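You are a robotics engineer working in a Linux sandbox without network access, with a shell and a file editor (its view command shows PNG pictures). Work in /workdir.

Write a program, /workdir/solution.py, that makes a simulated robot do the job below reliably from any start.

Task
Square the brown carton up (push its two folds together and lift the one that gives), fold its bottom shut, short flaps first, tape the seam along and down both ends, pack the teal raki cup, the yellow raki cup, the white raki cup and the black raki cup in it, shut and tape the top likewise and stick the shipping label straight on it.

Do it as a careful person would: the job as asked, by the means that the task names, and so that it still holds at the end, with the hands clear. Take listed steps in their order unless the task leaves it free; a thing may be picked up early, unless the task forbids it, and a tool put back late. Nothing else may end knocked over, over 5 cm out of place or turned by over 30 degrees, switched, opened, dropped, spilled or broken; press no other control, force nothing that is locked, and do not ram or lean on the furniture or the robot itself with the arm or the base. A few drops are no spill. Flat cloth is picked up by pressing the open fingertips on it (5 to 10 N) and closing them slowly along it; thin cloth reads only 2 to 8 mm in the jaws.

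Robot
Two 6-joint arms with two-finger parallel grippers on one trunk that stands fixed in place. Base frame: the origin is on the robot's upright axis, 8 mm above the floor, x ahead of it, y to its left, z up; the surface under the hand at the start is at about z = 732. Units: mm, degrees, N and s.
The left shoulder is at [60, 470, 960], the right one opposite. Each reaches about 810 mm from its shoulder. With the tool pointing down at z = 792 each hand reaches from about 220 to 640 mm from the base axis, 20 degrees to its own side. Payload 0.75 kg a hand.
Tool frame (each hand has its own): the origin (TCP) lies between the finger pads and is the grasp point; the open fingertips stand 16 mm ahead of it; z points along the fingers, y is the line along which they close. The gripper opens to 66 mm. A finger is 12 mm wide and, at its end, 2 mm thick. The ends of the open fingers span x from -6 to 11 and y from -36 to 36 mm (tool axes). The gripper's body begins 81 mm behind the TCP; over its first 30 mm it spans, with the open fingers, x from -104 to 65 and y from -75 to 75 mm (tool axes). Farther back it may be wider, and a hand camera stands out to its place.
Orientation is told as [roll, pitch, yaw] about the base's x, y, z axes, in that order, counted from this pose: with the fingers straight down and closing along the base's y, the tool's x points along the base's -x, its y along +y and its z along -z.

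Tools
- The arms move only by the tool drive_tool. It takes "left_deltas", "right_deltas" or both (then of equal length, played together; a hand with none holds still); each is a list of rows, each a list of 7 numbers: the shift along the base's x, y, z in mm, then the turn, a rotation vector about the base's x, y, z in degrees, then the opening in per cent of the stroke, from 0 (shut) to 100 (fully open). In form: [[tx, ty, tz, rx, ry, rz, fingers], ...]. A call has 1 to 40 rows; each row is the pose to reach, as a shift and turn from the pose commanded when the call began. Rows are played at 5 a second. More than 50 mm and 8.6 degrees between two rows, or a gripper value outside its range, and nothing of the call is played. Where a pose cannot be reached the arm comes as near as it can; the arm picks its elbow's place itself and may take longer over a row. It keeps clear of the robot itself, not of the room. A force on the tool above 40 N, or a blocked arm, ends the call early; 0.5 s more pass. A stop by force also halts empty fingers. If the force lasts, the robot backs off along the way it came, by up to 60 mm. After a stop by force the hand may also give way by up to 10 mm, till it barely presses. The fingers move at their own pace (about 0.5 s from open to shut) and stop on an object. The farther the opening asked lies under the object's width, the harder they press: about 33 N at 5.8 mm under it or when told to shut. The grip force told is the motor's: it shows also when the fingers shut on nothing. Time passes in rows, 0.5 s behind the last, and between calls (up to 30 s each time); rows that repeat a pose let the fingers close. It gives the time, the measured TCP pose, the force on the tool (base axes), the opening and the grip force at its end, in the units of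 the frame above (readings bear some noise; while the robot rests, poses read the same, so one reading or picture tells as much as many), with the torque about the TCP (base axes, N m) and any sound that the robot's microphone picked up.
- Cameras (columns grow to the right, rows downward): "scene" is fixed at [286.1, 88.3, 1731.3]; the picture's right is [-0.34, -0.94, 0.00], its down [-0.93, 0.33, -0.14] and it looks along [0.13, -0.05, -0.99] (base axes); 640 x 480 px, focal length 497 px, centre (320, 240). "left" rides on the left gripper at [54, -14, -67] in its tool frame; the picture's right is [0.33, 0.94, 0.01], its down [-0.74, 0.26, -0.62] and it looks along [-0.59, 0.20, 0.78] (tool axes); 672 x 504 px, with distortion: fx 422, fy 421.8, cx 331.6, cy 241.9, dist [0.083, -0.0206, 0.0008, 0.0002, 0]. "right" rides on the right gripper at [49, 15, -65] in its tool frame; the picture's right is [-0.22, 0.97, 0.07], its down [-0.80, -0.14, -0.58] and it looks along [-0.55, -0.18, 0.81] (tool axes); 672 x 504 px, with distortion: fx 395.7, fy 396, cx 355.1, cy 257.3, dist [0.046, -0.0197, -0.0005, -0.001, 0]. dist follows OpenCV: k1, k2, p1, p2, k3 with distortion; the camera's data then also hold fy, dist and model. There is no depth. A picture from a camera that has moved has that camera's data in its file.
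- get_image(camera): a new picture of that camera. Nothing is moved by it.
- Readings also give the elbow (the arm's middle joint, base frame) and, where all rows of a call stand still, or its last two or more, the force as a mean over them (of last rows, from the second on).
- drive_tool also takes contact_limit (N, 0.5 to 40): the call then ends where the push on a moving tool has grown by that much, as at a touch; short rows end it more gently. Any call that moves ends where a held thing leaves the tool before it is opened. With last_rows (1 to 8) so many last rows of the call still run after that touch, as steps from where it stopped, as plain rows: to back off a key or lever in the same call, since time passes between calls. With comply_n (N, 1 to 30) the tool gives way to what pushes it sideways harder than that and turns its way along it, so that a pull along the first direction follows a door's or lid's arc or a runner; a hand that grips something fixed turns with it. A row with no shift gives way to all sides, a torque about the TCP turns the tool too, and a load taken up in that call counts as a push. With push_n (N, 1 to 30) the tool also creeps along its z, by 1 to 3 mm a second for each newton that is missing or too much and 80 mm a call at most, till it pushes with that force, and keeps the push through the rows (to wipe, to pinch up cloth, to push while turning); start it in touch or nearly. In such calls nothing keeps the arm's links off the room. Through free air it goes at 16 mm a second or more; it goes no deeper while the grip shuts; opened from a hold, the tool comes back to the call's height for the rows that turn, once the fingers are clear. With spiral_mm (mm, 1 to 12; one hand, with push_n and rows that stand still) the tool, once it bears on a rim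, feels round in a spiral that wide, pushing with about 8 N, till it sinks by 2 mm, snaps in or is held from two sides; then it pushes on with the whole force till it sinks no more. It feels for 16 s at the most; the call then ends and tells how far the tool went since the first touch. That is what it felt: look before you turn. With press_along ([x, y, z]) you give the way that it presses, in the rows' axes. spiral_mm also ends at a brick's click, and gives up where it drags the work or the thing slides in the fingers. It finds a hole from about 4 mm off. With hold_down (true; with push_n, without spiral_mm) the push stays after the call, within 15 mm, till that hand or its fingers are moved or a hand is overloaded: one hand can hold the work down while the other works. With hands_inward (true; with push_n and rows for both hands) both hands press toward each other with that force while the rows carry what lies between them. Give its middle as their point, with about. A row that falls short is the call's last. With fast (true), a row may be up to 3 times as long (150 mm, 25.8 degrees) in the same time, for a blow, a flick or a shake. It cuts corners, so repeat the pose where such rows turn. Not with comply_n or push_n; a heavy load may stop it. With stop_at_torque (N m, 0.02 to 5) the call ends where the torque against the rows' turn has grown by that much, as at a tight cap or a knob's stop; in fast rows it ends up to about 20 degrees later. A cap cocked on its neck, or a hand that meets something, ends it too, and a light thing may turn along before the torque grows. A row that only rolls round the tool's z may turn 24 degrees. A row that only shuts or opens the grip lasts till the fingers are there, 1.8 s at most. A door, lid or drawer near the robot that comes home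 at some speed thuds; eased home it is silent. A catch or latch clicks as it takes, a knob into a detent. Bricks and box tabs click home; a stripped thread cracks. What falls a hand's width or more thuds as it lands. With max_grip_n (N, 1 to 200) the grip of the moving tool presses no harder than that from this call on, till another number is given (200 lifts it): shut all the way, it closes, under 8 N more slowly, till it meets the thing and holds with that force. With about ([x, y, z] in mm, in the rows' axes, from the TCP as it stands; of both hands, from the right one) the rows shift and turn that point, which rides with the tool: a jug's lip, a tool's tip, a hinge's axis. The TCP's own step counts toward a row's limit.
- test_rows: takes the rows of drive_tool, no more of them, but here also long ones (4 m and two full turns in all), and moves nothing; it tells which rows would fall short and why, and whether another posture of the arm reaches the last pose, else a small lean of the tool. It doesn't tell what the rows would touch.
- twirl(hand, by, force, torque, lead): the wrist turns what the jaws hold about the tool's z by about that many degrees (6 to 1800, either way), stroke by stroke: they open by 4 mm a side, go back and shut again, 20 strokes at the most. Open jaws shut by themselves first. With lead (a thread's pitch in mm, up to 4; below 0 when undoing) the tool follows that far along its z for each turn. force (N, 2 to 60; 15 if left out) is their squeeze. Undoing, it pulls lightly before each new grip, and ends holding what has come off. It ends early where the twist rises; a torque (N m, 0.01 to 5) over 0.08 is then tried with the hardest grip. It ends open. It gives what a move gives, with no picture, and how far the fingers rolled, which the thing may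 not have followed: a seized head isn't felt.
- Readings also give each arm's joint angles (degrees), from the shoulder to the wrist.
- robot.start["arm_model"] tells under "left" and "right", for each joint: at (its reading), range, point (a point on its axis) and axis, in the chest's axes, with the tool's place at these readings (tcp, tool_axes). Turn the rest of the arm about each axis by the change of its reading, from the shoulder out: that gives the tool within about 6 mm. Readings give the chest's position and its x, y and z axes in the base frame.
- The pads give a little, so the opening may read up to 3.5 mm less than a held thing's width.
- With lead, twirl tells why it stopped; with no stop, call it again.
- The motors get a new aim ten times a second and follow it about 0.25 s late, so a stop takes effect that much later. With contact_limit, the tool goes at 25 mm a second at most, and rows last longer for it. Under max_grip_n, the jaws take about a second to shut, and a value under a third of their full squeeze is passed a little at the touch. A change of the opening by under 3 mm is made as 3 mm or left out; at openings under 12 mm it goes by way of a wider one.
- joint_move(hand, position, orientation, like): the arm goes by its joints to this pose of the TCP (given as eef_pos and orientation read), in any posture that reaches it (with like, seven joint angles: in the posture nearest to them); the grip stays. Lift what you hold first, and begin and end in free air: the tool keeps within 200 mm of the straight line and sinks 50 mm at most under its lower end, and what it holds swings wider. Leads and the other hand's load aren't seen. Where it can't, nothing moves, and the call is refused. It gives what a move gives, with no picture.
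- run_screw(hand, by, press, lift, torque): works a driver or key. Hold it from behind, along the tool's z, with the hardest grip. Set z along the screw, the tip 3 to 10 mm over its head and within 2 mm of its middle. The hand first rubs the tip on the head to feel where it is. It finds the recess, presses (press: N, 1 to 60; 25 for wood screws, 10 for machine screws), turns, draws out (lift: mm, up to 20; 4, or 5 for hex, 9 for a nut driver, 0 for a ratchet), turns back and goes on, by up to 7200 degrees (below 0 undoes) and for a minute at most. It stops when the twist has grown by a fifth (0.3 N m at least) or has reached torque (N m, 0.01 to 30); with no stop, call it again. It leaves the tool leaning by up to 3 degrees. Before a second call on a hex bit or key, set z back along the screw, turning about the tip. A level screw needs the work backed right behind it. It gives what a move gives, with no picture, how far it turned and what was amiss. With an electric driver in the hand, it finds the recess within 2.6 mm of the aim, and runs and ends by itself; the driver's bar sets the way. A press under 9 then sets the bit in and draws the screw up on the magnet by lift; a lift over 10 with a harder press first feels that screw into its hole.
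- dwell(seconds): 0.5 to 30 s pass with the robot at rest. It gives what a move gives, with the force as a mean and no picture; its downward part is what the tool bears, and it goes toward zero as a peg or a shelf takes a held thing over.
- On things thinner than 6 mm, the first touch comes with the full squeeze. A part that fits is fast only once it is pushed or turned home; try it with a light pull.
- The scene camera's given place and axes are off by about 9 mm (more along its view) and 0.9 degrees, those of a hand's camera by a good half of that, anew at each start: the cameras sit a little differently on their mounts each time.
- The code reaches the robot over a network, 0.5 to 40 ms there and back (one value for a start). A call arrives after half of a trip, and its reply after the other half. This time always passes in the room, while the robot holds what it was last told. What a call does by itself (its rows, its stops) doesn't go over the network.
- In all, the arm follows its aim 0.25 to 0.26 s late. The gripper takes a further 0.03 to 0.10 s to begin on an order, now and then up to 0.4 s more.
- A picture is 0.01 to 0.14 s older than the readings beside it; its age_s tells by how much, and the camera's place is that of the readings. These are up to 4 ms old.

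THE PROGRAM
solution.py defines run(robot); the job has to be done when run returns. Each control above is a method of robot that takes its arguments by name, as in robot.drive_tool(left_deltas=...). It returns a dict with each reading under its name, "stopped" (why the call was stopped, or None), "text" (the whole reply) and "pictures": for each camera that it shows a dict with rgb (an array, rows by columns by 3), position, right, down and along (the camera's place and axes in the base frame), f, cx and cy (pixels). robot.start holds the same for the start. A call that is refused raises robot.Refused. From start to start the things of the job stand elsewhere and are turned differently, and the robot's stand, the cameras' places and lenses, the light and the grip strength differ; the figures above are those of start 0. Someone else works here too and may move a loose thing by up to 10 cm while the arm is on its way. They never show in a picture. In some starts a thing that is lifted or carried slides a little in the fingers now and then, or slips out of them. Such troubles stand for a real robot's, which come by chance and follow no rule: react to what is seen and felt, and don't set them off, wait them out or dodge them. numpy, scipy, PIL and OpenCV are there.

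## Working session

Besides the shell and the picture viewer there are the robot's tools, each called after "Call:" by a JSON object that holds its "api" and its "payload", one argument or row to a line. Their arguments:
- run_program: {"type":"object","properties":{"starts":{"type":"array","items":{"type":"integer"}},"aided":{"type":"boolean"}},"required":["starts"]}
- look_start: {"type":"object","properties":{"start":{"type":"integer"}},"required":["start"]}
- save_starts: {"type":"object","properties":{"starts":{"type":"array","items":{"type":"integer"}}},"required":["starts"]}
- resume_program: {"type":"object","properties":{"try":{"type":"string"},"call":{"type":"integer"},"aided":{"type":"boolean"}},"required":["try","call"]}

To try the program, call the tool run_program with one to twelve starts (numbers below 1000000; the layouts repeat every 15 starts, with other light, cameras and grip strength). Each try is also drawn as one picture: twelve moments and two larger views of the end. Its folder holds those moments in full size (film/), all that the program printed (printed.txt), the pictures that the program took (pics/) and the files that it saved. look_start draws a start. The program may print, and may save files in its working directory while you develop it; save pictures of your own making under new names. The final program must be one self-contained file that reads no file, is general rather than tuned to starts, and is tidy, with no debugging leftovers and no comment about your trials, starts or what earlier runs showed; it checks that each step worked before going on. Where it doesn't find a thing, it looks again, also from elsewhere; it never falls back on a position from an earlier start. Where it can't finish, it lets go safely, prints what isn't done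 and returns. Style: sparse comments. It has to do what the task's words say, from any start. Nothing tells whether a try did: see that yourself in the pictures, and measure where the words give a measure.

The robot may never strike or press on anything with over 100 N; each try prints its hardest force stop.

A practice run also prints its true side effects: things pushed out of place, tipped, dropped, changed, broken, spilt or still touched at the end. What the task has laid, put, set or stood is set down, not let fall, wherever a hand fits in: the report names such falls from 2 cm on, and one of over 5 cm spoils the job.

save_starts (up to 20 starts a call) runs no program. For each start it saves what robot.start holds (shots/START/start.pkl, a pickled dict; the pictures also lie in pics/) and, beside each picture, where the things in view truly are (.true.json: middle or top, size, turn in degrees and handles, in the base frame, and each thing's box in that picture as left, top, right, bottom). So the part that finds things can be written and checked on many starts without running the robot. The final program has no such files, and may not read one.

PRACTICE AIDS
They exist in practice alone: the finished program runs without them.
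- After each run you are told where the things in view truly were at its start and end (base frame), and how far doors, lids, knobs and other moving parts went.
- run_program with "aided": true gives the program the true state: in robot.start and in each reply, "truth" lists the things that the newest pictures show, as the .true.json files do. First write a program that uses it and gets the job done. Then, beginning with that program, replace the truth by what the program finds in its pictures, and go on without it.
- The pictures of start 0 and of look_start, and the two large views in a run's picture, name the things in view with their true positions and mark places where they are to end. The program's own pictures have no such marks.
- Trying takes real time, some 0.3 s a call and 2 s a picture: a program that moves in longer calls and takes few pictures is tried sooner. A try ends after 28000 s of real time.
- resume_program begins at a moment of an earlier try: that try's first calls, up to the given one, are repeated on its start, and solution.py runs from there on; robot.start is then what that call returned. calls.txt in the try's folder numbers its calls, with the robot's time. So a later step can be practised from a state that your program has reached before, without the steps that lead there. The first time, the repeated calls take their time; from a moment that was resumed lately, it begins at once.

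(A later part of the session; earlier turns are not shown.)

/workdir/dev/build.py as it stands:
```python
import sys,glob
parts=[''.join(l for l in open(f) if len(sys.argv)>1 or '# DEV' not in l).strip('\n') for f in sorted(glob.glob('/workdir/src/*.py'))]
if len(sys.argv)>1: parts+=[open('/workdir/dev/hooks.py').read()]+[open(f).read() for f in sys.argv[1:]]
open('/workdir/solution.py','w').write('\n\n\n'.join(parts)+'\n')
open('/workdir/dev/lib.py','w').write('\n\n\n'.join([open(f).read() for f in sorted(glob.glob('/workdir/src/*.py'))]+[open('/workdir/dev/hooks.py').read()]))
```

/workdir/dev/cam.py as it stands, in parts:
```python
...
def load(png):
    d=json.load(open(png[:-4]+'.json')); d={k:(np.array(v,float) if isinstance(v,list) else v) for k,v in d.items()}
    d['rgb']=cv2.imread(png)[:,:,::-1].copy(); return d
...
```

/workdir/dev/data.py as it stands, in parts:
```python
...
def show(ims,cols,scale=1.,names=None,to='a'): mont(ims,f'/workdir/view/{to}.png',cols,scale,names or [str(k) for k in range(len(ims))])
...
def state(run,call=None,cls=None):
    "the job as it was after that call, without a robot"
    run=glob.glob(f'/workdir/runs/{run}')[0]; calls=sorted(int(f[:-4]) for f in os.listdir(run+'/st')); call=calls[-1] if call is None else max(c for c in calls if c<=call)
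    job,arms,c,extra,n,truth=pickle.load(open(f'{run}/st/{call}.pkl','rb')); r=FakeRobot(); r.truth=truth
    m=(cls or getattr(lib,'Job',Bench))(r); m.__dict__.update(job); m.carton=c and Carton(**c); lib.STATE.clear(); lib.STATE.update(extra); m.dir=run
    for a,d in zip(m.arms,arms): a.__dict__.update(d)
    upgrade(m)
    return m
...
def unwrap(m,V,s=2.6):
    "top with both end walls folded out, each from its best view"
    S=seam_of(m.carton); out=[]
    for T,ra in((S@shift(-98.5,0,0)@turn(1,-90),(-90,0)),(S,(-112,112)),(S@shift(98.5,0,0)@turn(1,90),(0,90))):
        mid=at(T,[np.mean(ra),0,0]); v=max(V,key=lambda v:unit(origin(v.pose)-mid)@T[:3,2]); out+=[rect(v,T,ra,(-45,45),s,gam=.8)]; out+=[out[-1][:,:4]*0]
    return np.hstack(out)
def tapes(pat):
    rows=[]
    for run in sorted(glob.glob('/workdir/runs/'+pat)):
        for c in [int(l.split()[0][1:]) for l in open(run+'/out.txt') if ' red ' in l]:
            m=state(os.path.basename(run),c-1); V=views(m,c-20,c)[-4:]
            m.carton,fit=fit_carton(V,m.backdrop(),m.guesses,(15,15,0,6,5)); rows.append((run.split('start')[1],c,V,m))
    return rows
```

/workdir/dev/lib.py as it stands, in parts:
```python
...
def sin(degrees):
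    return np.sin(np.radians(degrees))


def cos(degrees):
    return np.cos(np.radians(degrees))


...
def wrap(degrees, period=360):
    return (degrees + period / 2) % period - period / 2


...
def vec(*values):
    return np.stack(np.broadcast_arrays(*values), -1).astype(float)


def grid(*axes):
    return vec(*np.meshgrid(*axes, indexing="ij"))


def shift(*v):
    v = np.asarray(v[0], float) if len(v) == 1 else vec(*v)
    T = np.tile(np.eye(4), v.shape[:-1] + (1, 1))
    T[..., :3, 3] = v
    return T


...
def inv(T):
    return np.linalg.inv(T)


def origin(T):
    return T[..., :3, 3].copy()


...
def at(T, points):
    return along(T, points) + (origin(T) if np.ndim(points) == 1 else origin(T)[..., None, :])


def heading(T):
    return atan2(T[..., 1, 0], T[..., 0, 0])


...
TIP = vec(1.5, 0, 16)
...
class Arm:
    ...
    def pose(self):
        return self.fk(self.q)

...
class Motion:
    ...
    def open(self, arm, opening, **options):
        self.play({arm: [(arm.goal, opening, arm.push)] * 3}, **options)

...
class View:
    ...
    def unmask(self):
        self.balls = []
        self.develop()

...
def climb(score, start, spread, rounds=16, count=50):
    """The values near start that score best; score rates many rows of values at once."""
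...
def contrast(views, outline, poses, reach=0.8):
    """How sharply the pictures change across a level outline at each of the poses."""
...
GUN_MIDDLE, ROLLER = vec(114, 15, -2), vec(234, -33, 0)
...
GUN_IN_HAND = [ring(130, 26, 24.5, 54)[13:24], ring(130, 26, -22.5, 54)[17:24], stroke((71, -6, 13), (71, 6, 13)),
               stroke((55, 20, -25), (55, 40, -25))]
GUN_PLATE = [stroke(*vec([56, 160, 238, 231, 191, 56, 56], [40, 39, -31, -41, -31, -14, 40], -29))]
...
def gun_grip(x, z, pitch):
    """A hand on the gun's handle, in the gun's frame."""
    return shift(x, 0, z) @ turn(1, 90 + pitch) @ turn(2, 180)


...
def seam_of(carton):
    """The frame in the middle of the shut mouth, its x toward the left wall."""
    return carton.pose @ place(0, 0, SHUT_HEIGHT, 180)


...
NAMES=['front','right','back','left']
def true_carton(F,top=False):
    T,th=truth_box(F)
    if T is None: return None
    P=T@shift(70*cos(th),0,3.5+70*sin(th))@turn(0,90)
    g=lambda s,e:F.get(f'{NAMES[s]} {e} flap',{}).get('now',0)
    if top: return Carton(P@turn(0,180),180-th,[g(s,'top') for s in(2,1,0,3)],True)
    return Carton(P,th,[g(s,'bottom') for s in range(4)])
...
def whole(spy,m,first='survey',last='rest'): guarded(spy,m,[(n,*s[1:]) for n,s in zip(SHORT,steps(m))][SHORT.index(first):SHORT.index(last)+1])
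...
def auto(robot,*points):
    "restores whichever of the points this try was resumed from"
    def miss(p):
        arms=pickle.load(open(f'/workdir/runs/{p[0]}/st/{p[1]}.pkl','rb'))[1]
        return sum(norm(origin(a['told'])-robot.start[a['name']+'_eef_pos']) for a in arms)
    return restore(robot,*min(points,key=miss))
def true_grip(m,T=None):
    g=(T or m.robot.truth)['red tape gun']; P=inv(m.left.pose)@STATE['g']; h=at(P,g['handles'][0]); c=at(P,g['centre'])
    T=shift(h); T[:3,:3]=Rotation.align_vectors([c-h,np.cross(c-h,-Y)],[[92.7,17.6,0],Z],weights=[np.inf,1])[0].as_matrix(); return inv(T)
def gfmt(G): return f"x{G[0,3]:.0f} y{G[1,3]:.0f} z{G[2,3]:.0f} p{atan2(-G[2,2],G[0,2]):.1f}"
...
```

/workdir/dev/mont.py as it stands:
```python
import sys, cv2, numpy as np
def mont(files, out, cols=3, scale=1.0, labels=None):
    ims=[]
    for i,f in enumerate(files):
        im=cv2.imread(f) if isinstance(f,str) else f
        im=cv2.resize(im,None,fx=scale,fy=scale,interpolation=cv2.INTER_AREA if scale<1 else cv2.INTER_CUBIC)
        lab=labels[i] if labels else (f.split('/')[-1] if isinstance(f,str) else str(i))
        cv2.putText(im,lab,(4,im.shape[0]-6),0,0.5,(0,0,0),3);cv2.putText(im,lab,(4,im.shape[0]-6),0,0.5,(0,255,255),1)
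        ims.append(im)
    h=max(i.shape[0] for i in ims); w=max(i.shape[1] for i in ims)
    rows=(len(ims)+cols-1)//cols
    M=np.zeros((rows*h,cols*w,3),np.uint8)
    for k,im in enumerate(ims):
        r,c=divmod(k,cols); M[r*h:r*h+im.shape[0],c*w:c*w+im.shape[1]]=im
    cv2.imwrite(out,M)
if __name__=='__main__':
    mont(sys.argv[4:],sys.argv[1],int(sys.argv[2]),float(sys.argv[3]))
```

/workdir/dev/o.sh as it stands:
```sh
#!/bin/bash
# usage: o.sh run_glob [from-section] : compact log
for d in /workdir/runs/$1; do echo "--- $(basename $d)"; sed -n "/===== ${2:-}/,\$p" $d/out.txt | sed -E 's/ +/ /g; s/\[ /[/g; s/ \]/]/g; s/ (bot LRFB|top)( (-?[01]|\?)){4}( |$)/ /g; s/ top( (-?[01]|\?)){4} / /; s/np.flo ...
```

```bash
cd /workdir && time ./p 100 <<'E'
D=pickle.load(open('/tmp/grips.pkl','rb'))
def fg(own,others,hand,wz,wown=1):
    def score(values):
        poses = hand @ inv(shift(0, values[:, 3], 0) @ gun_grip(*values.T[:3]))
        return wown*contrast([own], GUN_IN_HAND, poses) + 2 * contrast(others, GUN_PLATE, poses, 2) - wz*(values[:,1]/10)**2
    for view in (own, *others): view.unmask()
    tries = grid(np.arange(20, 61, 1.5), np.arange(-6, 7, 1.5), np.arange(22, 66, 1.0), [-3, 0]).reshape(-1, 4)
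    best = climb(score, tries[score(tries).argmax()], vec(1, 1, 1, 1))
    return shift(0, best[3], 0) @ gun_grip(*best[:3]), score(best[None])[0]
import re
R=[]
for run,c,V,hand,G in D:
    l=[l for l in open('/workdir/runs/'+run+'/out.txt') if l.startswith(f'#{c} grip')][0]
    x,y,z,p=[float(a) for a in re.findall(r'[xyzp](-?[\d.]+)',l)[:4]]
    F0=shift(0,y,0)@gun_grip(x,z,p)
    F1,fit=fg(V[2],V[:2],hand,.4)
    e=[at(G@inv(F),ROLLER)-ROLLER for F in(F0,F1)]; R.append(e)
    if np.abs(e).max()>4.5: print(run,c,gfmt(G),'|',gfmt(F0),e[0],'|',gfmt(F1),e[1],round(fit,2))
R=np.array(R); print(R.mean(0),R.std(0))
E
```

```text
098_start60 702 x46 y-2 z3 p48.5 | x46 y-1 z2 p46.6 [ 0.3  0.8 -5. ] | x46 y-1 z2 p46.6 [ 0.2  1.2 -4.8] 2.06
098_start62 365 x45 y-3 z-3 p34.2 | x46 y-2 z0 p32.7 [-0.4  1.3 -7.3] | x46 y-2 z-0 p32.8 [-0.5  1.7 -6.9] 1.76
098_start62 453 x46 y-3 z-4 p34.5 | x45 y-1 z-1 p32.3 [  1.1   0.5 -10.7] | x45 y-1 z-1 p32.3 [  1.1   0.8 -10.5] 1.84
098_start62 525 x46 y-3 z-4 p34.5 | x46 y-3 z-1 p33.5 [ 0.6  1.5 -5.9] | x46 y-3 z-1 p33.5 [ 0.4  1.2 -6.1] 1.76
098_start62 613 x44 y-3 z-3 p34.2 | x46 y-3 z-1 p32.9 [-1.3  1.8 -6.2] | x46 y-3 z-1 p33.0 [-1.   1.4 -5.9] 1.75
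098_start65 460 x49 y3 z0 p47.7 | x49 y-1 z-1 p46.5 [ 0.2  4.8 -2.5] | x49 y-1 z-1 p46.6 [ 0.1  4.3 -2. ] 2.01
098_start71 377 x46 y-3 z-3 p48.6 | x48 y0 z-2 p47.3 [-1.3 -1.4 -5. ] | x48 y-0 z-1 p47.4 [-1.4 -1.3 -5.7] 1.91
099_start62 386 x47 y-4 z-3 p34.5 | x46 y-2 z-1 p33.4 [ 1.3 -1.  -5.9] | x46 y-2 z-1 p33.3 [ 1.1 -0.7 -6.4] 1.76
099_start62 477 x49 y-4 z-2 p34.0 | x49 y-3 z0 p32.3 [ 0.2  0.9 -7.5] | x49 y-3 z-0 p32.3 [ 0.6  0.6 -7.1] 1.78
099_start62 840 x48 y-2 z-1 p33.2 | x47 y-1 z1 p31.5 [ 0.8 -0.2 -7.1] | x47 y-1 z1 p31.5 [ 1.2  0.  -7.5] 1.79
099_start62 929 x46 y-3 z-1 p33.6 | x44 y-2 z2 p32.6 [ 1.6 -0.7 -6.2] | x45 y-2 z1 p32.2 [ 0.9 -0.5 -6.3] 1.71
099_start62 1019 x46 y-3 z-2 p34.2 | x46 y-3 z0 p33.3 [ 0.7  3.1 -4.6] | x46 y-3 z0 p33.3 [ 0.8  2.8 -4.7] 1.89
099_start62 1110 x45 y-3 z-2 p34.1 | x43 y-2 z0 p32.3 [ 1.6 -1.1 -8.1] | x43 y-2 z-0 p32.3 [ 1.3 -1.4 -8. ] 1.83
099_start63 690 x45 y-1 z-2 p35.4 | x43 y0 z0 p32.7 [  2.   -0.3 -10.8] | x43 y-0 z-0 p32.7 [  1.6  -0.2 -10.6] 1.93
099_start63 769 x42 y-1 z-4 p36.7 | x41 y-1 z-3 p35.0 [ 1.6  1.8 -6.9] | x41 y-1 z-2 p35.1 [ 1.8  1.6 -7.7] 1.81
103_start77 369 x46 y-2 z0 p33.3 | x45 y-1 z1 p31.3 [ 0.9 -0.1 -7.4] | x45 y-1 z1 p31.2 [ 0.6  0.2 -7.5] 1.8
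103_start83 867 x46 y-1 z-2 p34.9 | x45 y0 z-2 p33.0 [ 1.3  0.4 -6.8] | x45 y-0 z-1 p33.3 [ 1.1  0.7 -6.5] 1.79
103_start85 689 x48 y-1 z2 p33.3 | x46 y-1 z2 p31.7 [ 1.8  1.3 -5.1] | x46 y-1 z2 p31.7 [ 1.9  1.1 -5.4] 1.82
105_start85 345 x42 y-1 z-0 p35.3 | x41 y-1 z-1 p33.6 [ 1.4  1.3 -5.2] | x41 y-1 z-0 p34.0 [ 1.6  1.1 -4.5] 1.68
105_start87 338 x46 y-1 z2 p34.6 | x51 y-1 z-6 p29.0 [-5.1  1.7 -9.8] | x50 y0 z1 p33.6 [-3.6  0.5 -1.7] 1.51
105_start87 705 x46 y-0 z1 p35.0 | x48 y-1 z-5 p31.7 [-2.3  2.1 -4.7] | x48 y-0 z-4 p31.4 [-2.1  1.6 -7. ] 1.82
106_start91 339 x47 y-3 z-1 p35.9 | x48 y-2 z0 p35.0 [-0.3  2.4 -4.1] | x48 y-2 z-0 p34.9 [-0.3  2.2 -4.6] 1.57
106_start91 668 x44 y-3 z-2 p35.8 | x44 y-1 z-1 p33.0 [  0.1   1.2 -10.1] | x44 y-1 z-1 p33.1 [ -0.4   0.9 -10. ] 1.79
106_start92 411 x46 y-3 z-0 p47.9 | x46 y-1 z3 p46.9 [-0.2  0.1 -6.7] | x46 y-1 z3 p46.8 [-0.   0.5 -6.9] 1.92
106_start92 811 x49 y-3 z0 p48.1 | x49 y-1 z3 p47.0 [ 0.3 -0.4 -6.1] | x50 y-1 z3 p46.5 [-0.3  0.  -7.4] 2.07
106_start93 339 x43 y0 z-5 p37.4 | x44 y-2 z-5 p34.5 [-0.8  2.1 -9.8] | x44 y-2 z-4 p35.2 [-0.6  2.3 -8.5] 1.64
106_start93 683 x45 y-1 z-3 p36.2 | x45 y-1 z-3 p33.4 [-0.2 -0.  -9.7] | x45 y-1 z-2 p33.8 [-0.2  0.5 -9.3] 1.8
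106_start94 383 x42 y2 z-1 p44.4 | x45 y-1 z-10 p38.8 [-3.6 -2.5 -9.8] | x43 y1 z-3 p40.6 [ -2.3  -4.9 -10.4] 1.4
106_start96 694 x47 y-1 z-1 p41.1 | x47 y0 z-1 p39.2 [ 0.4  1.6 -6.4] | x47 y-0 z-1 p39.3 [-0.   1.9 -6.3] 1.84
[[ 0.2  1.2 -4. ]
 [ 0.2  1.1 -3.9]] [[1.5 1.5 3.4]
 [1.3 1.5 3.3]]
real	1m9.156s
user	0m59.377s
sys	0m12.548s
```

```bash
cd /workdir && rm /tmp/grips.pkl; cat > exp/x.py <<'E'
def run(robot):
    spy,m=auto(robot,('106_start94',355))
    whole(spy,m,'tape','tape')
E
python dev/build.py exp/x.py
```

```text
(no output)
```

Call:
{"api": "resume_program", "payload": {
  "try": "106_start94",
  "call": 355,
  "aided": true
}}

```text
start 94: the program ran to its end; ended at 2017 s after 496 calls; force stops 0; side effects: none; picture: runs/113_start94/film.png
truly, at the start (base frame, mm): teal raki cup middle [313.0, -239.0, 757.0], turned 135.0 degrees; brown carton inside top [322.0, 150.0, 805.0], turned -87.0 degrees; yellow raki cup middle [393.0, -349.0, 757.0], turned -101.0 degrees; white raki cup middle [561.0, -103.0, 757.0], turned 135.0 degrees; black raki cup middle [435.0, -173.0, 757.0], turned -135.0 degrees; shipping label middle [575.0, -321.0, 807.0], turned -57.0 degrees; brown carton back bottom flap middle [289.0, 8.0, 743.0], turned to 0.0 degrees (shut 90.0, open 0.0); brown carton right wall middle [371.0, -13.0, 736.0], turned to 2.0 degrees (shut 90.0, open 0.0); brown carton back wall middle [370.0, 12.0, 743.0], turned to 178.0 degrees (shut 90.0, open 0.0); label feeder middle [597.0, -307.0, 769.0], turned -57.0 degrees; brown carton front bottom flap middle [281.0, 148.0, 734.0], turned to 0.0 degrees (shut 90.0, open 0.0); brown carton left bottom flap middle [283.0, 173.0, 740.0], turned to 0.0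 degrees (shut 90.0, open 0.0); brown carton right top flap middle [449.0, -8.0, 736.0], turned to -0.0 degrees (shut 90.0, open 0.0); brown carton left wall middle [361.0, 177.0, 740.0], turned to 2.0 degrees (shut 90.0, open 0.0); brown carton back top flap middle [451.0, 17.0, 743.0], turned to 0.0 degrees (shut 90.0, open 0.0); brown carton front top flap middle [443.0, 157.0, 734.0], turned to 0.0 degrees (shut 90.0, open 0.0)
truly, at the end (base frame, mm): brown carton middle [307.0, 120.0, 848.0], turned -124.0 degrees; teal raki cup middle [375.0, -242.0, 757.0], turned 143.0 degrees; brown carton inside top [366.0, 79.0, 888.0], turned -124.0 degrees; yellow raki cup middle [393.0, -349.0, 757.0], turned -101.0 degrees; white raki cup middle [557.0, -138.0, 757.0], turned 122.0 degrees; black raki cup middle [474.0, -220.0, 757.0], turned -128.0 degrees; shipping label middle [575.0, -321.0, 807.0], turned -57.0 degrees; clay leaf middle [352.0, 567.0, 760.0], turned -56.0 degrees; clay rosette middle [304.0, 622.0, 760.0], turned -105.0 degrees; loop handle middle [424.0, 578.0, 771.0], turned -17.0 degrees; clay rosette middle [283.0, 657.0, 760.0], turned -84.0 degrees; slate slab middle [366.0, 623.0, 744.0], turned -84.0 degrees; red tape gun middle [432.0, 430.0, 761.0], turned 31.0 degrees; clay leaf middle [361.0, 666.0, 760.0], turned -84.0 degrees; loop handle middle [440.0, 675.0, 771.0], turned 6.0 degrees; blue t-shirt middle [577.0, -654.0, 758.0], its own corners (two of the hem, then the upper outer ends) [[525.0, -683.0, 738.0], [545.0, -634.0, 734.0], [590.0, -687.0, 733.0], [559.0, -510.0, 739.0]], the middle of its top edge [612.0, -612.0, 734.0], 20% lying open
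truly, parts that move: brown carton back bottom flap turns from 90 (shut) to 0 (open) degrees: 0 at the start, -11 to 90.3 on the way, 90.3 at the end; brown carton right wall turns from 90 (shut) to 0 (open) degrees: 2 at the start, 2 to 135 on the way, 89.8 at the end; brown carton back wall turns from 90 (shut) to 0 (open) degrees: 178 at the start, 45 to 178 on the way, 90.2 at the end; brown carton front bottom flap turns from 90 (shut) to 0 (open) degrees: 0 at the start, 0 to 90.3 on the way, 90.3 at the end; brown carton left bottom flap turns from 90 (shut) to 0 (open) degrees: 0 at the start, 0 to 103.4 on the way, 90 at the end; brown carton right top flap turns from 90 (shut) to 0 (open) degrees: -0 at the start, -0 to -0 on the way, -0 at the end; brown carton left wall turns from 90 (shut) to 0 (open) degrees: 2 at the start, 2 to 135 on the way, 89.8 at the end; brown carton back top flap turns from 90 (shut) to 0 (open) degrees: 0 at the start, -18.2 to 1.5 on the way, -7.8 at the end
```

```bash
cd /workdir && dev/o.sh "113_*" tape | head -50 | cut -c1-200
```

```text
--- 113_start94
#355 ===== tape t 812.3
#359 spot gun 1 [350 354 761][0 0 24] 0.29 [0.6 -0.2 0.3 0.5]
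#367 spot gun 2 [350 355 761][0 0 23] 0.48 [0.5 0.4 0.3 0.3]
#370 spot gun 1 [350 354 761][0 0 24] 0.3 [0.9 -0.6 0.3 0.7]
#372 grasp tape gun left 21.7
#382 grip x48 y1 z-8 p41.4 1.65 x46 y2 z0 p48.6
#391 carton [397 80 848][0 0 -133] 89 [48 87 48 87] 0.94 off[-0 -1.5 0.5 -0 -0 0.4] true 90 [48.9 86.8 48.4 86.8]
#391 cant [5 5 5 5 5]
#397 pressed top 0 ? ? -5 [337 135 848][-90 0 -134] R e[-1 0 2] F[-3 -2 15] w38
#398 -122 -40 -29 [-121 3 -41] true [-122 3 -49] lean-28 F [-0 5 -5] [395 83 -134 90 90]
#399 -110 -40 -29 [-105 -4 -38] true [-111 -2 -49] lean-26 F [-3 -8 -2] [396 84 -134 90 90]
#400 -108.82252504280169 -40 -29 [-104 -4 -39] true [-111 -2 -50] lean-26 F [-4 -10 -4] [396 84 -134 90 90]
#401 -108.38973443107778 -37 -29 [-103 -2 -37] true [-111 -4 -50] lean-25 F [-3 -6 -6] [396 84 -134 90 90]
#402 -106.5821710605172 -34 -29 [-102 -1 -36] true [-111 -2 -50] lean-25 F [-4 -7 -5] [396 84 -134 90 90]
#403 -105.85368795972352 -31 -29 [-101 -1 -31] true [-111 -2 -46] lean-24 F [-4 -6 -5] [396 84 -134 90 90]
(rip) #404 -104.74230952672218 -28 -29 [-101 -2 -27] true [-111 -4 -42] lean-23 F [-3 -7 -3] [396 84 -134 90 90]
#405 -104.77578672059451 -23 -29 [-99 0 -25] true [-110 -3 -40] lean-23 F [-4 -3 -5] [396 84 -134 90 90]
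(rip, rip, rip, rip) #406 -88 12 -20 [-81 -2 13] true [-68 -12 13] lean-25 F [-1 -4 8] [396 84 -134 90 90]
#409 side top ? -0 ? -6 [338 136 848][-90 0 -134] R e[-2 0 2] F[-1 -2 17] w0
(rip, rip) #411 >> heard: rip, rip, rip
(snap, rip) #413 110 -23 66 [111 -1 -28] true [112 -34 -37] lean62 F [4 4 -3] [381 87 -131 90 90]
#414 110 -27 66 [110 -1 -32] true [112 -35 -43] lean61 F [4 6 -2] [381 87 -131 90 90]
#415 110 -30 66 [109 -1 -35] true [112 -35 -45] lean61 F [4 6 -3] [381 87 -131 90 90]
#416 110 -33 66 [109 -1 -37] true [112 -35 -48] lean61 F [4 5 -3] [381 87 -131 90 90]
#417 110 -36 66 [109 -0 -41] true [112 -33 -51] lean62 F [5 6 -3] [381 87 -131 90 90]
#418 110 -39 66 [109 -0 -43] true [112 -33 -53] lean62 F [4 5 -3] [381 87 -131 90 90]
#419 110 -41 60 [107 0 -43] true [113 -35 -54] lean55 F [6 2 -5] [381 87 -131 90 90]
#420 110 -41 55 [106 -0 -43] true [113 -36 -53] lean50 F [6 1 -5] [380 87 -131 90 90]
#421 110 -41 50 [105 -0 -42] true [113 -35 -53] lean46 F [5 1 -5] [380 87 -131 90 90]
(snap) #422 110 -41 45 [104 1 -42] true [111 -34 -51] lean41 F [5 1 -5] [380 87 -131 90 90]
#423 170 60 30 [171 2 59] true [186 -35 49] lean25 F [0 -0 -5] [380 87 -131 90 90]
#430 laid 0 [-1.6 0.9 0.2]
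#447 carton [387 79 848][0 0 -131] 89 [90 90 90 90] 0.93 off[0 -2 0.5 -0.1 0 0.3] true 90 [90.2 89.9 90.3 89.9]
#447 red [140, 139, 135, 102]
#447 RETRY the tape does not lie all along the seam ['tape2111']
#465 carton [387 80 848][0 0 -131] 90 [90 90 90 90] 0.94 off[-0.1 -0.7 0.5 -0.1 0 0.3] true 90 [90.2 89.9 90.3 89.9]
#470 spot gun 1 [361 356 761][0 0 24] 0.29 [0.1 0.7 0.3 0.1]
#472 grasp tape gun left 21.8
#483 grip x55 y2 z-5 p42.8 1.82 x52 y2 z0 p47.0
#491 carton [388 80 848][0 0 -131] 89 [90 90 90 90] 0.95 off[0.2 -1.2 0.6 -0 -0 0.5] true 90 [90.2 89.9 90.3 89.9]
#491 cant [5 5 5 5 5]
#497 pressed top ? -0 ? -7 [328 133 848][-90 0 -132] R e[-2 1 2] F[-2 -2 15] w38
#498 -122 -40 -29 [-120 0 -40] true [-123 4 -42] lean-29 F [0 5 -4] [388 83 -132 90 90]
(rip) #499 -110 -40 -29 [-102 -4 -38] true [-110 -1 -44] lean-27 F [-3 -10 -3] [389 84 -132 90 90]
#500 -106.45033478456207 -35 -29 [-101 -3 -38] true [-110 -0 -45] lean-26 F [-4 -6 -4] [389 84 -132 90 90]
(rip, rip, rip) #501 -88 12 -20 [-80 -1 12] true [-78 -2 13] lean-22 F [-1 -4 7] [388 85 -132 90 90]
(rip) #504 side top ? -0 ? -8 [328 135 848][-90 0 -132] R e[-2 -1 2] F[-2 -2 16] w0
(rip, rip, rip) #506 >> heard: rip, rip, rip, rip
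(rip, rip, rip) #508 >> heard: rip
```

```bash
cd /workdir && dev/o.sh "113_*" tape | grep -E "grip|-88 12|110 -23 66|red|RETRY|FAILED|snap" | tail -n +8 | cut -c1-160; grep "spot\|survey" runs/106_start94/out.txt | head -8; ./p <<'E'
R=tapes('113_start94'); show([unwrap(m,V) for s,c,V,m in R],2,.9,[str(r[1]) for r in R])
E
```

```text
(rip, rip, rip) #501 -88 12 -20 [-80 -1 12] true [-78 -2 13] lean-22 F [-1 -4 7] [388 85 -132 90 90]
#508 110 -23 66 [109 -0 -27] true [112 -21 -26] lean65 F [4 4 -2] [371 84 -128 90 90]
(snap) #518 110 -41 40 [107 1 -41] true [113 -21 -42] lean38 F [5 1 -4] [371 84 -129 90 90]
#544 red [148, 145, 144, 123, 121, 100]
#544 RETRY the tape does not lie all along the seam ['tape2111']
#581 grip x54 y1 z-5 p43 1.66 x52 y1 z0 p46.4
(rip, rip, rip) #599 -88 12 -20 [-82 -1 12] true [-80 -3 15] lean-23 F [-1 -4 8] [381 82 -129 90 90]
#606 110 -23 66 [112 0 -26] true [113 -19 -30] lean63 F [4 5 -2] [369 81 -126 90 90]
(snap) #616 110 -41 40 [109 1 -43] true [114 -20 -47] lean37 F [4 1 -5] [368 81 -126 90 90]
#641 red [148, 144, 142, 122, 118, 98]
#641 RETRY the tape does not lie all along the seam ['tape2111']
#675 grip x53 y2 z-5 p43.1 1.73 x51 y1 z-1 p47.1
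(rip, rip, rip) #693 -88 12 -20 [-81 0 11] true [-78 -3 14] lean-23 F [-0 -4 7] [375 81 -127 90 90]
#700 110 -23 66 [110 -1 -27] true [113 -19 -27] lean64 F [4 6 -2] [362 77 -124 90 90]
(snap) #709 110 -38 40 [108 1 -40] true [114 -18 -42] lean38 F [4 3 -3] [362 77 -124 90 90]
#734 red [146, 141, 141, 122, 119, 98]
#734 RETRY the tape does not lie all along the seam ['tape2111']
#758 >> stopped in row 9 (left hand): the held thing left the tool; the commanded pose is now the measured one
#758 RETRY stopped in row 9 (left hand): the held thing left the tool; the commanded pose is now the measured one ['tape2104', 'present_gun2075', 'take_gun1746'
#815 grip x53 y1 z-3 p44.7 1.6 x51 y2 z-0 p46.7
(rip, rip, rip) #832 -88 12 -20 [-100 14 -17] true [-110 10 -21] lean-17 F [-3 -9 -3] [371 78 -124 90 90]
(rip, rip, rip) #834 -88 12 -20 [-100 12 -16] true [-111 7 -22] lean-17 F [-2 -8 -3] [371 78 -124 90 90]
#836 -88 12 -20 [-100 13 -16] true [-110 5 -23] lean-17 F [-1 -8 -3] [371 78 -124 90 90]
#836 RETRY the roller does not get over the carton's edge ['tape2106', 'lay_tape2148']
(snap) #848 laid 0 [-2.2 0.2 1.3]
#851 FAILED the roller does not get over the carton's edge
#0 ===== survey t 0.0
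#107 spot gun 27 [323 351 761][ 0  0 14] 0.44 [-0.4  2.1  0.3 -0.2]
#107 spot label 27 [ 581 -321  807][ 0  0 33] 0.53 [0.8 1.2 0.3 0. ]
#107 spot teal 27 [ 319 -235  732][0 0 0] 0.58 [0.4 4.8 0.3 0. ]
#107 spot yellow 27 [ 400 -348  732][0 0 0] 0.63 [1.6 1.5 0.3 0. ]
#107 spot white 27 [ 565 -104  732][0 0 0] 0.55 [-1.5 -0.2  0.3  0. ]
#107 spot black 27 [ 440 -171  732][0 0 0] 0.62 [-0.7  2.5  0.3  0. ]
#111 spot teal 1 [ 322 -241  732][0 0 0] 0.36 [ 3.5 -0.6  0.3  0. ]
```

View /workdir/view/a.png

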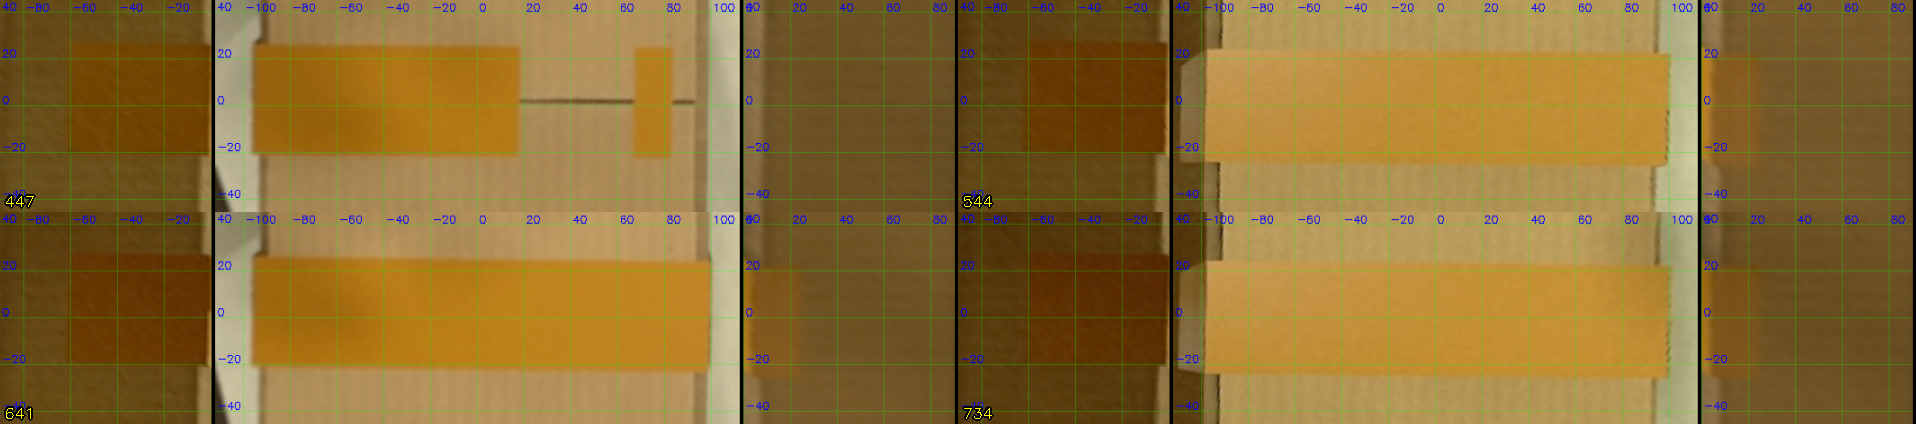

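```bash
cd /workdir && ./p <<'E'
for c in (373,376,379,382,383,391,398,399,405,406,409,410,411,412,413,414,423,483,498,501,504,505,506,507,508,518):
    m=state('113_start94',c); G=true_grip(m); C=true_carton(m.robot.truth); C.pose=lib.STATE['g']@C.pose
    S=seam_of(m.carton); P=m.left.pose@inv(G)
    print(c,gfmt(G),'w',m.left.width,'roller in believed seam',at(inv(S)@P,ROLLER).round(),'true seam in believed',origin(inv(S)@seam_of(C)).round(),round(heading(inv(S)@seam_of(C)),1),'q',m.left.q.round())
print(m.left.offsets,m.left.base_error,m.left.camera_error); print(m.right.offsets,m.right.base_error,m.right.camera_error,lib.STATE['g'][:3,3])
E
cat src/35_calibration.py; grep -o "gripper_force: [0-9.]*" -r runs/113_start94/*.txt | head -3
```

```text
373 x50 y-0 z-1 p47.8 w 21.7 roller in believed seam [365. 101. -30.] true seam in believed [ 1.  1. -0.] -0.3 q [ 36.   3. 139. -72.  38. -63.]
376 x46 y2 z0 p48.6 w 21.7 roller in believed seam [-154.   29.   -1.] true seam in believed [ 1.  1. -0.] -0.3 q [ 83.  28.  57. -36.  72.  39.]
379 x46 y2 z0 p48.6 w 21.7 roller in believed seam [-154.   29.   -1.] true seam in believed [ 1.  1. -0.] -0.3 q [ 83.  28.  57. -36.  72.  39.]
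382 x46 y2 z0 p48.6 w 21.7 roller in believed seam [-154.   29.   -1.] true seam in believed [ 1.  1. -0.] -0.3 q [ 83.  28.  57. -36.  72.  39.]
383 x45 y2 z-0 p48.2 w 21.7 roller in believed seam [-153.   88.    0.] true seam in believed [ 1.  1. -0.] -0.3 q [ 87.  17.  74. -39.  70.  47.]
391 x46 y2 z-0 p48.2 w 21.7 roller in believed seam [-152.   89.    0.] true seam in believed [ 1.  1. -0.] -0.5 q [ 87.  17.  74. -39.  70.  47.]
398 x40 y2 z-1 p44.9 w 21.7 roller in believed seam [-121.    8.  -49.] true seam in believed [ 1.  3. -0.] -0.4 q [ 88.  40.  54. -50.  76.  41.]
399 x40 y3 z-1 p45.1 w 21.8 roller in believed seam [-108.    2.  -50.] true seam in believed [ 3.  3. -0.] -0.1 q [ 86.  37.  58. -51.  74.  42.]
405 x39 y3 z-1 p43.8 w 22.3 roller in believed seam [-107.    1.  -41.] true seam in believed [ 3.  3. -0.] -0.1 q [ 85.  35.  58. -49.  75.  40.]
406 x39 y1 z-1 p41.5 w 22.5 roller in believed seam [-65.  -8.  13.] true seam in believed [ 3.  3. -0.] -0.2 q [ 80.  26.  62. -42.  71.  36.]
409 x40 y1 z-2 p41.9 w 22.5 roller in believed seam [-64.  -7.  13.] true seam in believed [ 3.  3. -0.] -0.3 q [ 80.  26.  62. -42.  71.  36.]
410 x40 y1 z-2 p42.5 w 21.7 roller in believed seam [-30.  -7.  12.] true seam in believed [ 3.  6. -1.] -0.4 q [52.  6. 84.  1. 48. 11.]
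411 x40 y0 z-2 p41.0 w 21.8 roller in believed seam [37. -7. 10.] true seam in believed [ 3. 11. -1.] -0.2 q [ 22.  12.  85.  46.  59. -25.]
412 x39 y0 z-2 p41.2 w 21.7 roller in believed seam [109.  -7.  10.] true seam in believed [ 3. 11. -1.] -0.2 q [  2.  38.  66.  70.  84. -30.]
413 x38 y-1 z-2 p39.8 w 22.3 roller in believed seam [108. -13. -38.] true seam in believed [-5. 16. -1.] 1.7 q [  2.  41.  69.  72.  83. -35.]
414 x38 y-1 z-2 p39.7 w 22.3 roller in believed seam [107. -14. -45.] true seam in believed [-5. 16. -1.] 1.7 q [  2.  42.  70.  72.  83. -36.]
423 x39 y-1 z-2 p39.0 w 22.4 roller in believed seam [181. -12.  47.] true seam in believed [-5. 16. -1.] 1.8 q [ 11.  23.  58.  42.  78. -23.]
483 x52 y2 z0 p47.0 w 21.7 roller in believed seam [-148.   26.    9.] true seam in believed [ 1.  0. -0.] -0.3 q [ 84.  31.  52. -37.  76.  41.]
498 x52 y2 z1 p47.0 w 21.7 roller in believed seam [-120.    8.  -42.] true seam in believed [ 3.  2. -1.] -0.9 q [ 88.  41.  53. -52.  77.  44.]
501 x52 y1 z0 p45.6 w 22.0 roller in believed seam [-74.   3.  13.] true seam in believed [ 4.  3. -1.] -1.1 q [ 81.  27.  63. -44.  71.  40.]
504 x52 y1 z-1 p45.0 w 22.1 roller in believed seam [-72.   2.  14.] true seam in believed [ 4.  3. -1.] -1.1 q [ 81.  26.  64. -44.  71.  41.]
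505 x52 y0 z-0 p44.4 w 21.7 roller in believed seam [-25.  -2.  12.] true seam in believed [ 4.  7. -1.] -1.9 q [54.  4. 89. -4. 44. 18.]
506 x52 y0 z-1 p43.1 w 21.7 roller in believed seam [46. -1. 11.] true seam in believed [ 4.  8. -1.] -2.2 q [ 22.   7.  94.  49.  53. -27.]
507 x51 y-1 z-1 p42.9 w 21.7 roller in believed seam [116.  -3.  13.] true seam in believed [ 4.  8. -1.] -2.1 q [  0.  32.  80.  73.  80. -36.]
508 x51 y-1 z-0 p44.1 w 21.7 roller in believed seam [105.  -1. -28.] true seam in believed [-6. 11. -1.] -0.7 q [  2.  34.  83.  74.  78. -42.]
518 x51 y-1 z-0 p43.7 w 21.8 roller in believed seam [106.  -1. -44.] true seam in believed [-6. 11. -1.] -0.7 q [ 12.  17.  93.  59.  59. -42.]
[-0.5 -0.  -0.1  2.  -1.3 -0.4] [ 1.   1.3 -1.6] [ 5.8  3.7 -6.  -0.7 -0.2 -0. ]
[ 0.2  0.1  0.3 -0.5 -2.4 -0.1] [-1.  -1.3  1.6] [ 6.4  1.6 -1.  -0.5 -0.6 -0. ] [ 5.4 -0.9 -0.6]
# ------------------------------------------------------------- calibration

REST = vec(-10, -35, 125, 0, 70, 0)
# Postures with widely differing joint angles from which the hand cameras see the table and the leaflet.
SURVEY = {
    "left": [[-17, 26, 120, 93, 88, -29], [36, 26, 94, 128, -28, -90], [35, 36, 55, -18, 79, -70],
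             [-37, -45, 162, -74, -56, -123], [29, 28, 63, -161, -41, -73], [23, -3, 143, -62, -31, 101],
             [48, 0, 132, -78, 28, 24], [41, 56, 26, -30, 80, 78], [71, 33, 95, -58, 98, 21]],
    "right": [[35, 10, 132, 118, 55, -70], [68, 55, 44, 150, -31, -90], [60, 45, 55, 134, -60, 101],
              [54, 44, 56, 102, -36, 91], [43, 42, 47, 39, 41, 105], [51, 49, 50, -17, 32, 75],
              [76, 36, 84, -69, 74, 28], [41, 23, 124, -14, -61, 140], [13, 20, 68, -119, -79, -131]]}
# Usual errors of an arm's joints, base and camera.
ARM_DOUBT = vec(1, 0.6, 0.6, 3, 1.5, 2.5, 5, 3, 1.5, 5, 3, 5, 0.4, 0.4, 0.4)


def features(view):
    grey = cv2.cvtColor(view.rgb, cv2.COLOR_RGB2GRAY)
    finder = cv2.SIFT_create(1200, 4, 0.025, 10, 1.4, enable_precise_upscale=True)
    dark = ndimage.binary_dilation(ndimage.binary_opening(grey < 80, iterations=4), iterations=4)
    points, looks = finder.detectAndCompute(grey, np.uint8(~dark))
    small = [i for i, p in enumerate(points) if p.size < 12]
    if len(small) < 10:
        return None
    return view.bearings([points[i].pt for i in small]), np.sqrt(looks[small] / looks[small].sum(1, keepdims=True))


def ray_miss(a, b, baseline):
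    """The angle by which two rays fail to meet, in about pixels."""
    normal_a, normal_b = np.cross(baseline, a), np.cross(baseline, b)
    return 400 * (normal_a * b).sum(-1) / np.hypot(norm(normal_a), norm(normal_b))


def match(views):
    """Rays that show the same spot: two arrays of view numbers, two of directions in their cameras."""
    found = [features(view) for view in views]
    pairs = []
    for i, j in itertools.combinations([k for k, f in enumerate(found) if f], 2):
        (rays_a, looks_a), (rays_b, looks_b) = found[i], found[j]
        unlike = 1 - looks_a @ looks_b.T
        partner, nearest = unlike.argmin(1), np.partition(unlike, 1, axis=1)
        keep = (nearest[:, 0] < 0.7 * nearest[:, 1]) & (unlike.argmin(0)[partner] == np.arange(len(partner)))
        a, b = rays_a[keep], rays_b[partner[keep]]
        A, B = views[i].pose, views[j].pose
        keep = np.abs(ray_miss(along(A, a), along(B, b), origin(B) - origin(A))) < 60
        if keep.sum() >= 12:
            a, b = a[keep], b[keep]
            agree = cv2.findEssentialMat(a[:, :2] / a[:, 2:], b[:, :2] / b[:, 2:], np.eye(3), cv2.RANSAC, 0.99, 0.003)[1]
            if agree is not None and agree.sum() >= 12:
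                agree = agree.ravel() > 0
                pairs.append((np.full(agree.sum(), i), np.full(agree.sum(), j), a[agree], b[agree]))
    if len(pairs) < 30:
        raise Failed("the cameras show too little to find the arms' errors")
    return [np.concatenate(part) for part in zip(*pairs)]


def calibrate(arms, views):
    """Sets the arms' errors so that all views agree, and each camera's white. Returns the spots seen."""
    i, j, a, b = match(views)
    angles, mounts = np.array([view.q for view in views]), np.array([view.mount for view in views])

    def rays(scaled):
        cameras = np.zeros_like(mounts)
        for arm, errors in zip(arms, scaled.reshape(2, -1) * ARM_DOUBT):
            arm.offsets, arm.base_error, arm.camera_error = np.split(errors, [6, 9])
            own = [view.arm is arm for view in views]
            cameras[own] = arm.camera(angles[own], mounts[own])
        return along(cameras[i], a[:, None])[:, 0], along(cameras[j], b[:, None])[:, 0], origin(cameras)

    def misses(scaled):
        ra, rb, eyes = rays(scaled)
        return ray_miss(ra, rb, eyes[j] - eyes[i])

    scaled = np.zeros(2 * len(ARM_DOUBT))
    for spread in (20, 5, 1.5, 0.5):
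        scaled = least_squares(lambda s: np.r_[np.arcsinh(misses(s) / spread).clip(-3, 3) * 0.4, s], scaled,
                               loss="soft_l1", max_nfev=12).x
    met = np.abs(misses(scaled)) < 0.7
    if met.mean() < 0.5:
        raise Failed("the cameras' views do not agree")
    for arm in arms:
        colours = np.vstack([view.rgb[::8, ::8].reshape(-1, 3) for view in views if view.arm is arm])
        arm.white = np.median(colours[colours.min(1) >= np.percentile(colours.min(1), 55)], 0)
    for view in views:
        view.develop()
    ra, rb, eyes = rays(scaled)
    normal = np.cross(ra, rb)
    depth = (np.cross(eyes[j] - eyes[i], rb) * normal).sum(1) / (normal ** 2).sum(1)
    return (eyes[i] + ra * depth[:, None])[met & (norm(normal) > 0.25) & (depth > 0)]
```

```bash
cd /workdir && cat > dev/drift.py <<'E'
from data import *
def drift(run,calls):
  out=[]
  for c in calls:
    m=state(run,c); F=m.robot.truth; S=seam_of(m.carton); t=F['brown carton']; top=lib.STATE.get('top',False)
    hd=wrap(t['yaw']-heading(m.carton.pose),180); w=at(inv(S)@lib.STATE['g'],t['centre']); mid=w-np.sign(w[1])*71.75*vec(-sin(hd),cos(hd),0)
    G=true_grip(m); r=at(inv(S)@m.left.pose@inv(G),ROLLER); tip=at(inv(S)@m.right.pose,TIP)
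    out.append((c,mid[:2].round(),round(hd),r.round(),tip.round(),gfmt(G),[round(F.get(f'{n} top flap',{}).get('now',99)) for n in NAMES]))
  return out
E
./p <<'E'
from drift import drift
for r in drift('113_start94',[391,397,398,399,406,407,409,410,411,412,413,414,418,491,497,501,504,505,506,507,508,509,518,519,520]): print(*r)
E
sed -n '409,414p' runs/113_start94/calls.txt
```

```text
391 [1. 1.] -1 [-152.   89.    0.] [-181. -186.  171.] x46 y2 z-0 p48.2 [0, 0, -3, 0]
397 [1. 4.] -1 [-153.   90.    0.] [42.  0.  6.] x46 y1 z-1 p48.2 [0, 0, -5, 0]
398 [1. 4.] -1 [-121.    8.  -49.] [42.  1.  6.] x40 y2 z-1 p44.9 [0, 0, -5, 0]
399 [2. 3.] -1 [-108.    2.  -50.] [42.  1.  6.] x40 y3 z-1 p45.1 [0, 0, -5, 0]
406 [3. 4.] -1 [-65.  -8.  13.] [42.  1.  6.] x39 y1 z-1 p41.5 [0, 0, -5, 0]
407 [3. 4.] -1 [-66.  -8.  12.] [ 30. -56.  40.] x40 y1 z-1 p41.5 [0, 0, -5, 0]
409 [3. 4.] -1 [-64.  -7.  13.] [-12. -46.   7.] x40 y1 z-2 p41.9 [0, 0, -6, 0]
410 [3. 7.] -1 [-30.  -7.  12.] [-12. -46.   7.] x40 y1 z-2 p42.5 [0, 0, -8, 0]
411 [ 2. 12.] -1 [37. -7. 10.] [-11. -46.   6.] x40 y0 z-2 p41.0 [0, 0, -12, 0]
412 [ 3. 12.] -1 [109.  -7.  10.] [-11. -47.   6.] x39 y0 z-2 p41.2 [0, 0, -13, 0]
413 [-6. 17.] 2 [108. -13. -38.] [-11. -47.   6.] x38 y-1 z-2 p39.8 [0, 0, -16, 0]
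414 [-6. 17.] 2 [107. -14. -45.] [-11. -47.   6.] x38 y-1 z-2 p39.7 [0, 0, -16, 0]
418 [-6. 17.] 2 [107. -12. -55.] [-11. -47.   6.] x39 y-2 z-2 p39.9 [0, 0, -16, 0]
491 [1. 1.] 0 [-152.   83.    9.] [-193. -178.  171.] x52 y2 z0 p46.9 [0, 0, -8, 0]
497 [3. 2.] -1 [-151.   81.    9.] [41.  2.  6.] x52 y1 z-0 p46.4 [0, 0, -7, 0]
501 [4. 3.] -1 [-74.   3.  13.] [41.  2.  6.] x52 y1 z0 p45.6 [0, 0, -8, 0]
504 [4. 3.] -1 [-72.   2.  14.] [-12. -47.   7.] x52 y1 z-1 p45.0 [0, 0, -8, 0]
505 [5. 9.] -1 [-25.  -2.  12.] [-12. -48.   6.] x52 y0 z-0 p44.4 [0, 0, -14, 0]
506 [ 4. 11.] -1 [46. -1. 11.] [-12. -48.   5.] x52 y0 z-1 p43.1 [0, 0, -16, 0]
507 [ 5. 11.] -1 [116.  -3.  13.] [-12. -48.   6.] x51 y-1 z-1 p42.9 [0, 0, -15, 0]
508 [-8. 16.] 2 [105.  -1. -28.] [-11. -47.   5.] x51 y-1 z-0 p44.1 [0, 0, -18, 0]
509 [-8. 16.] 2 [105.  -1. -34.] [-11. -47.   5.] x50 y-1 z-0 p44.5 [0, 0, -18, 0]
518 [-7. 16.] 3 [106.  -1. -44.] [-11. -48.   5.] x51 y-1 z-0 p43.7 [0, 0, -18, 0]
519 [-7. 16.] 3 [174.  -1.  56.] [-11. -48.   5.] x52 y-0 z-1 p43.6 [0, 0, -18, 0]
520 [-6.  5.] 3 [172.   0.  56.] [-11. -48.  75.] x51 y0 z-0 p44.1 [0, 0, -7, 0]
409 933.0 s drive_tool
410 941.6 s drive_tool
411 950.1 s drive_tool
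412 958.7 s drive_tool
413 962.0 s drive_tool
414 963.0 s drive_tool
```

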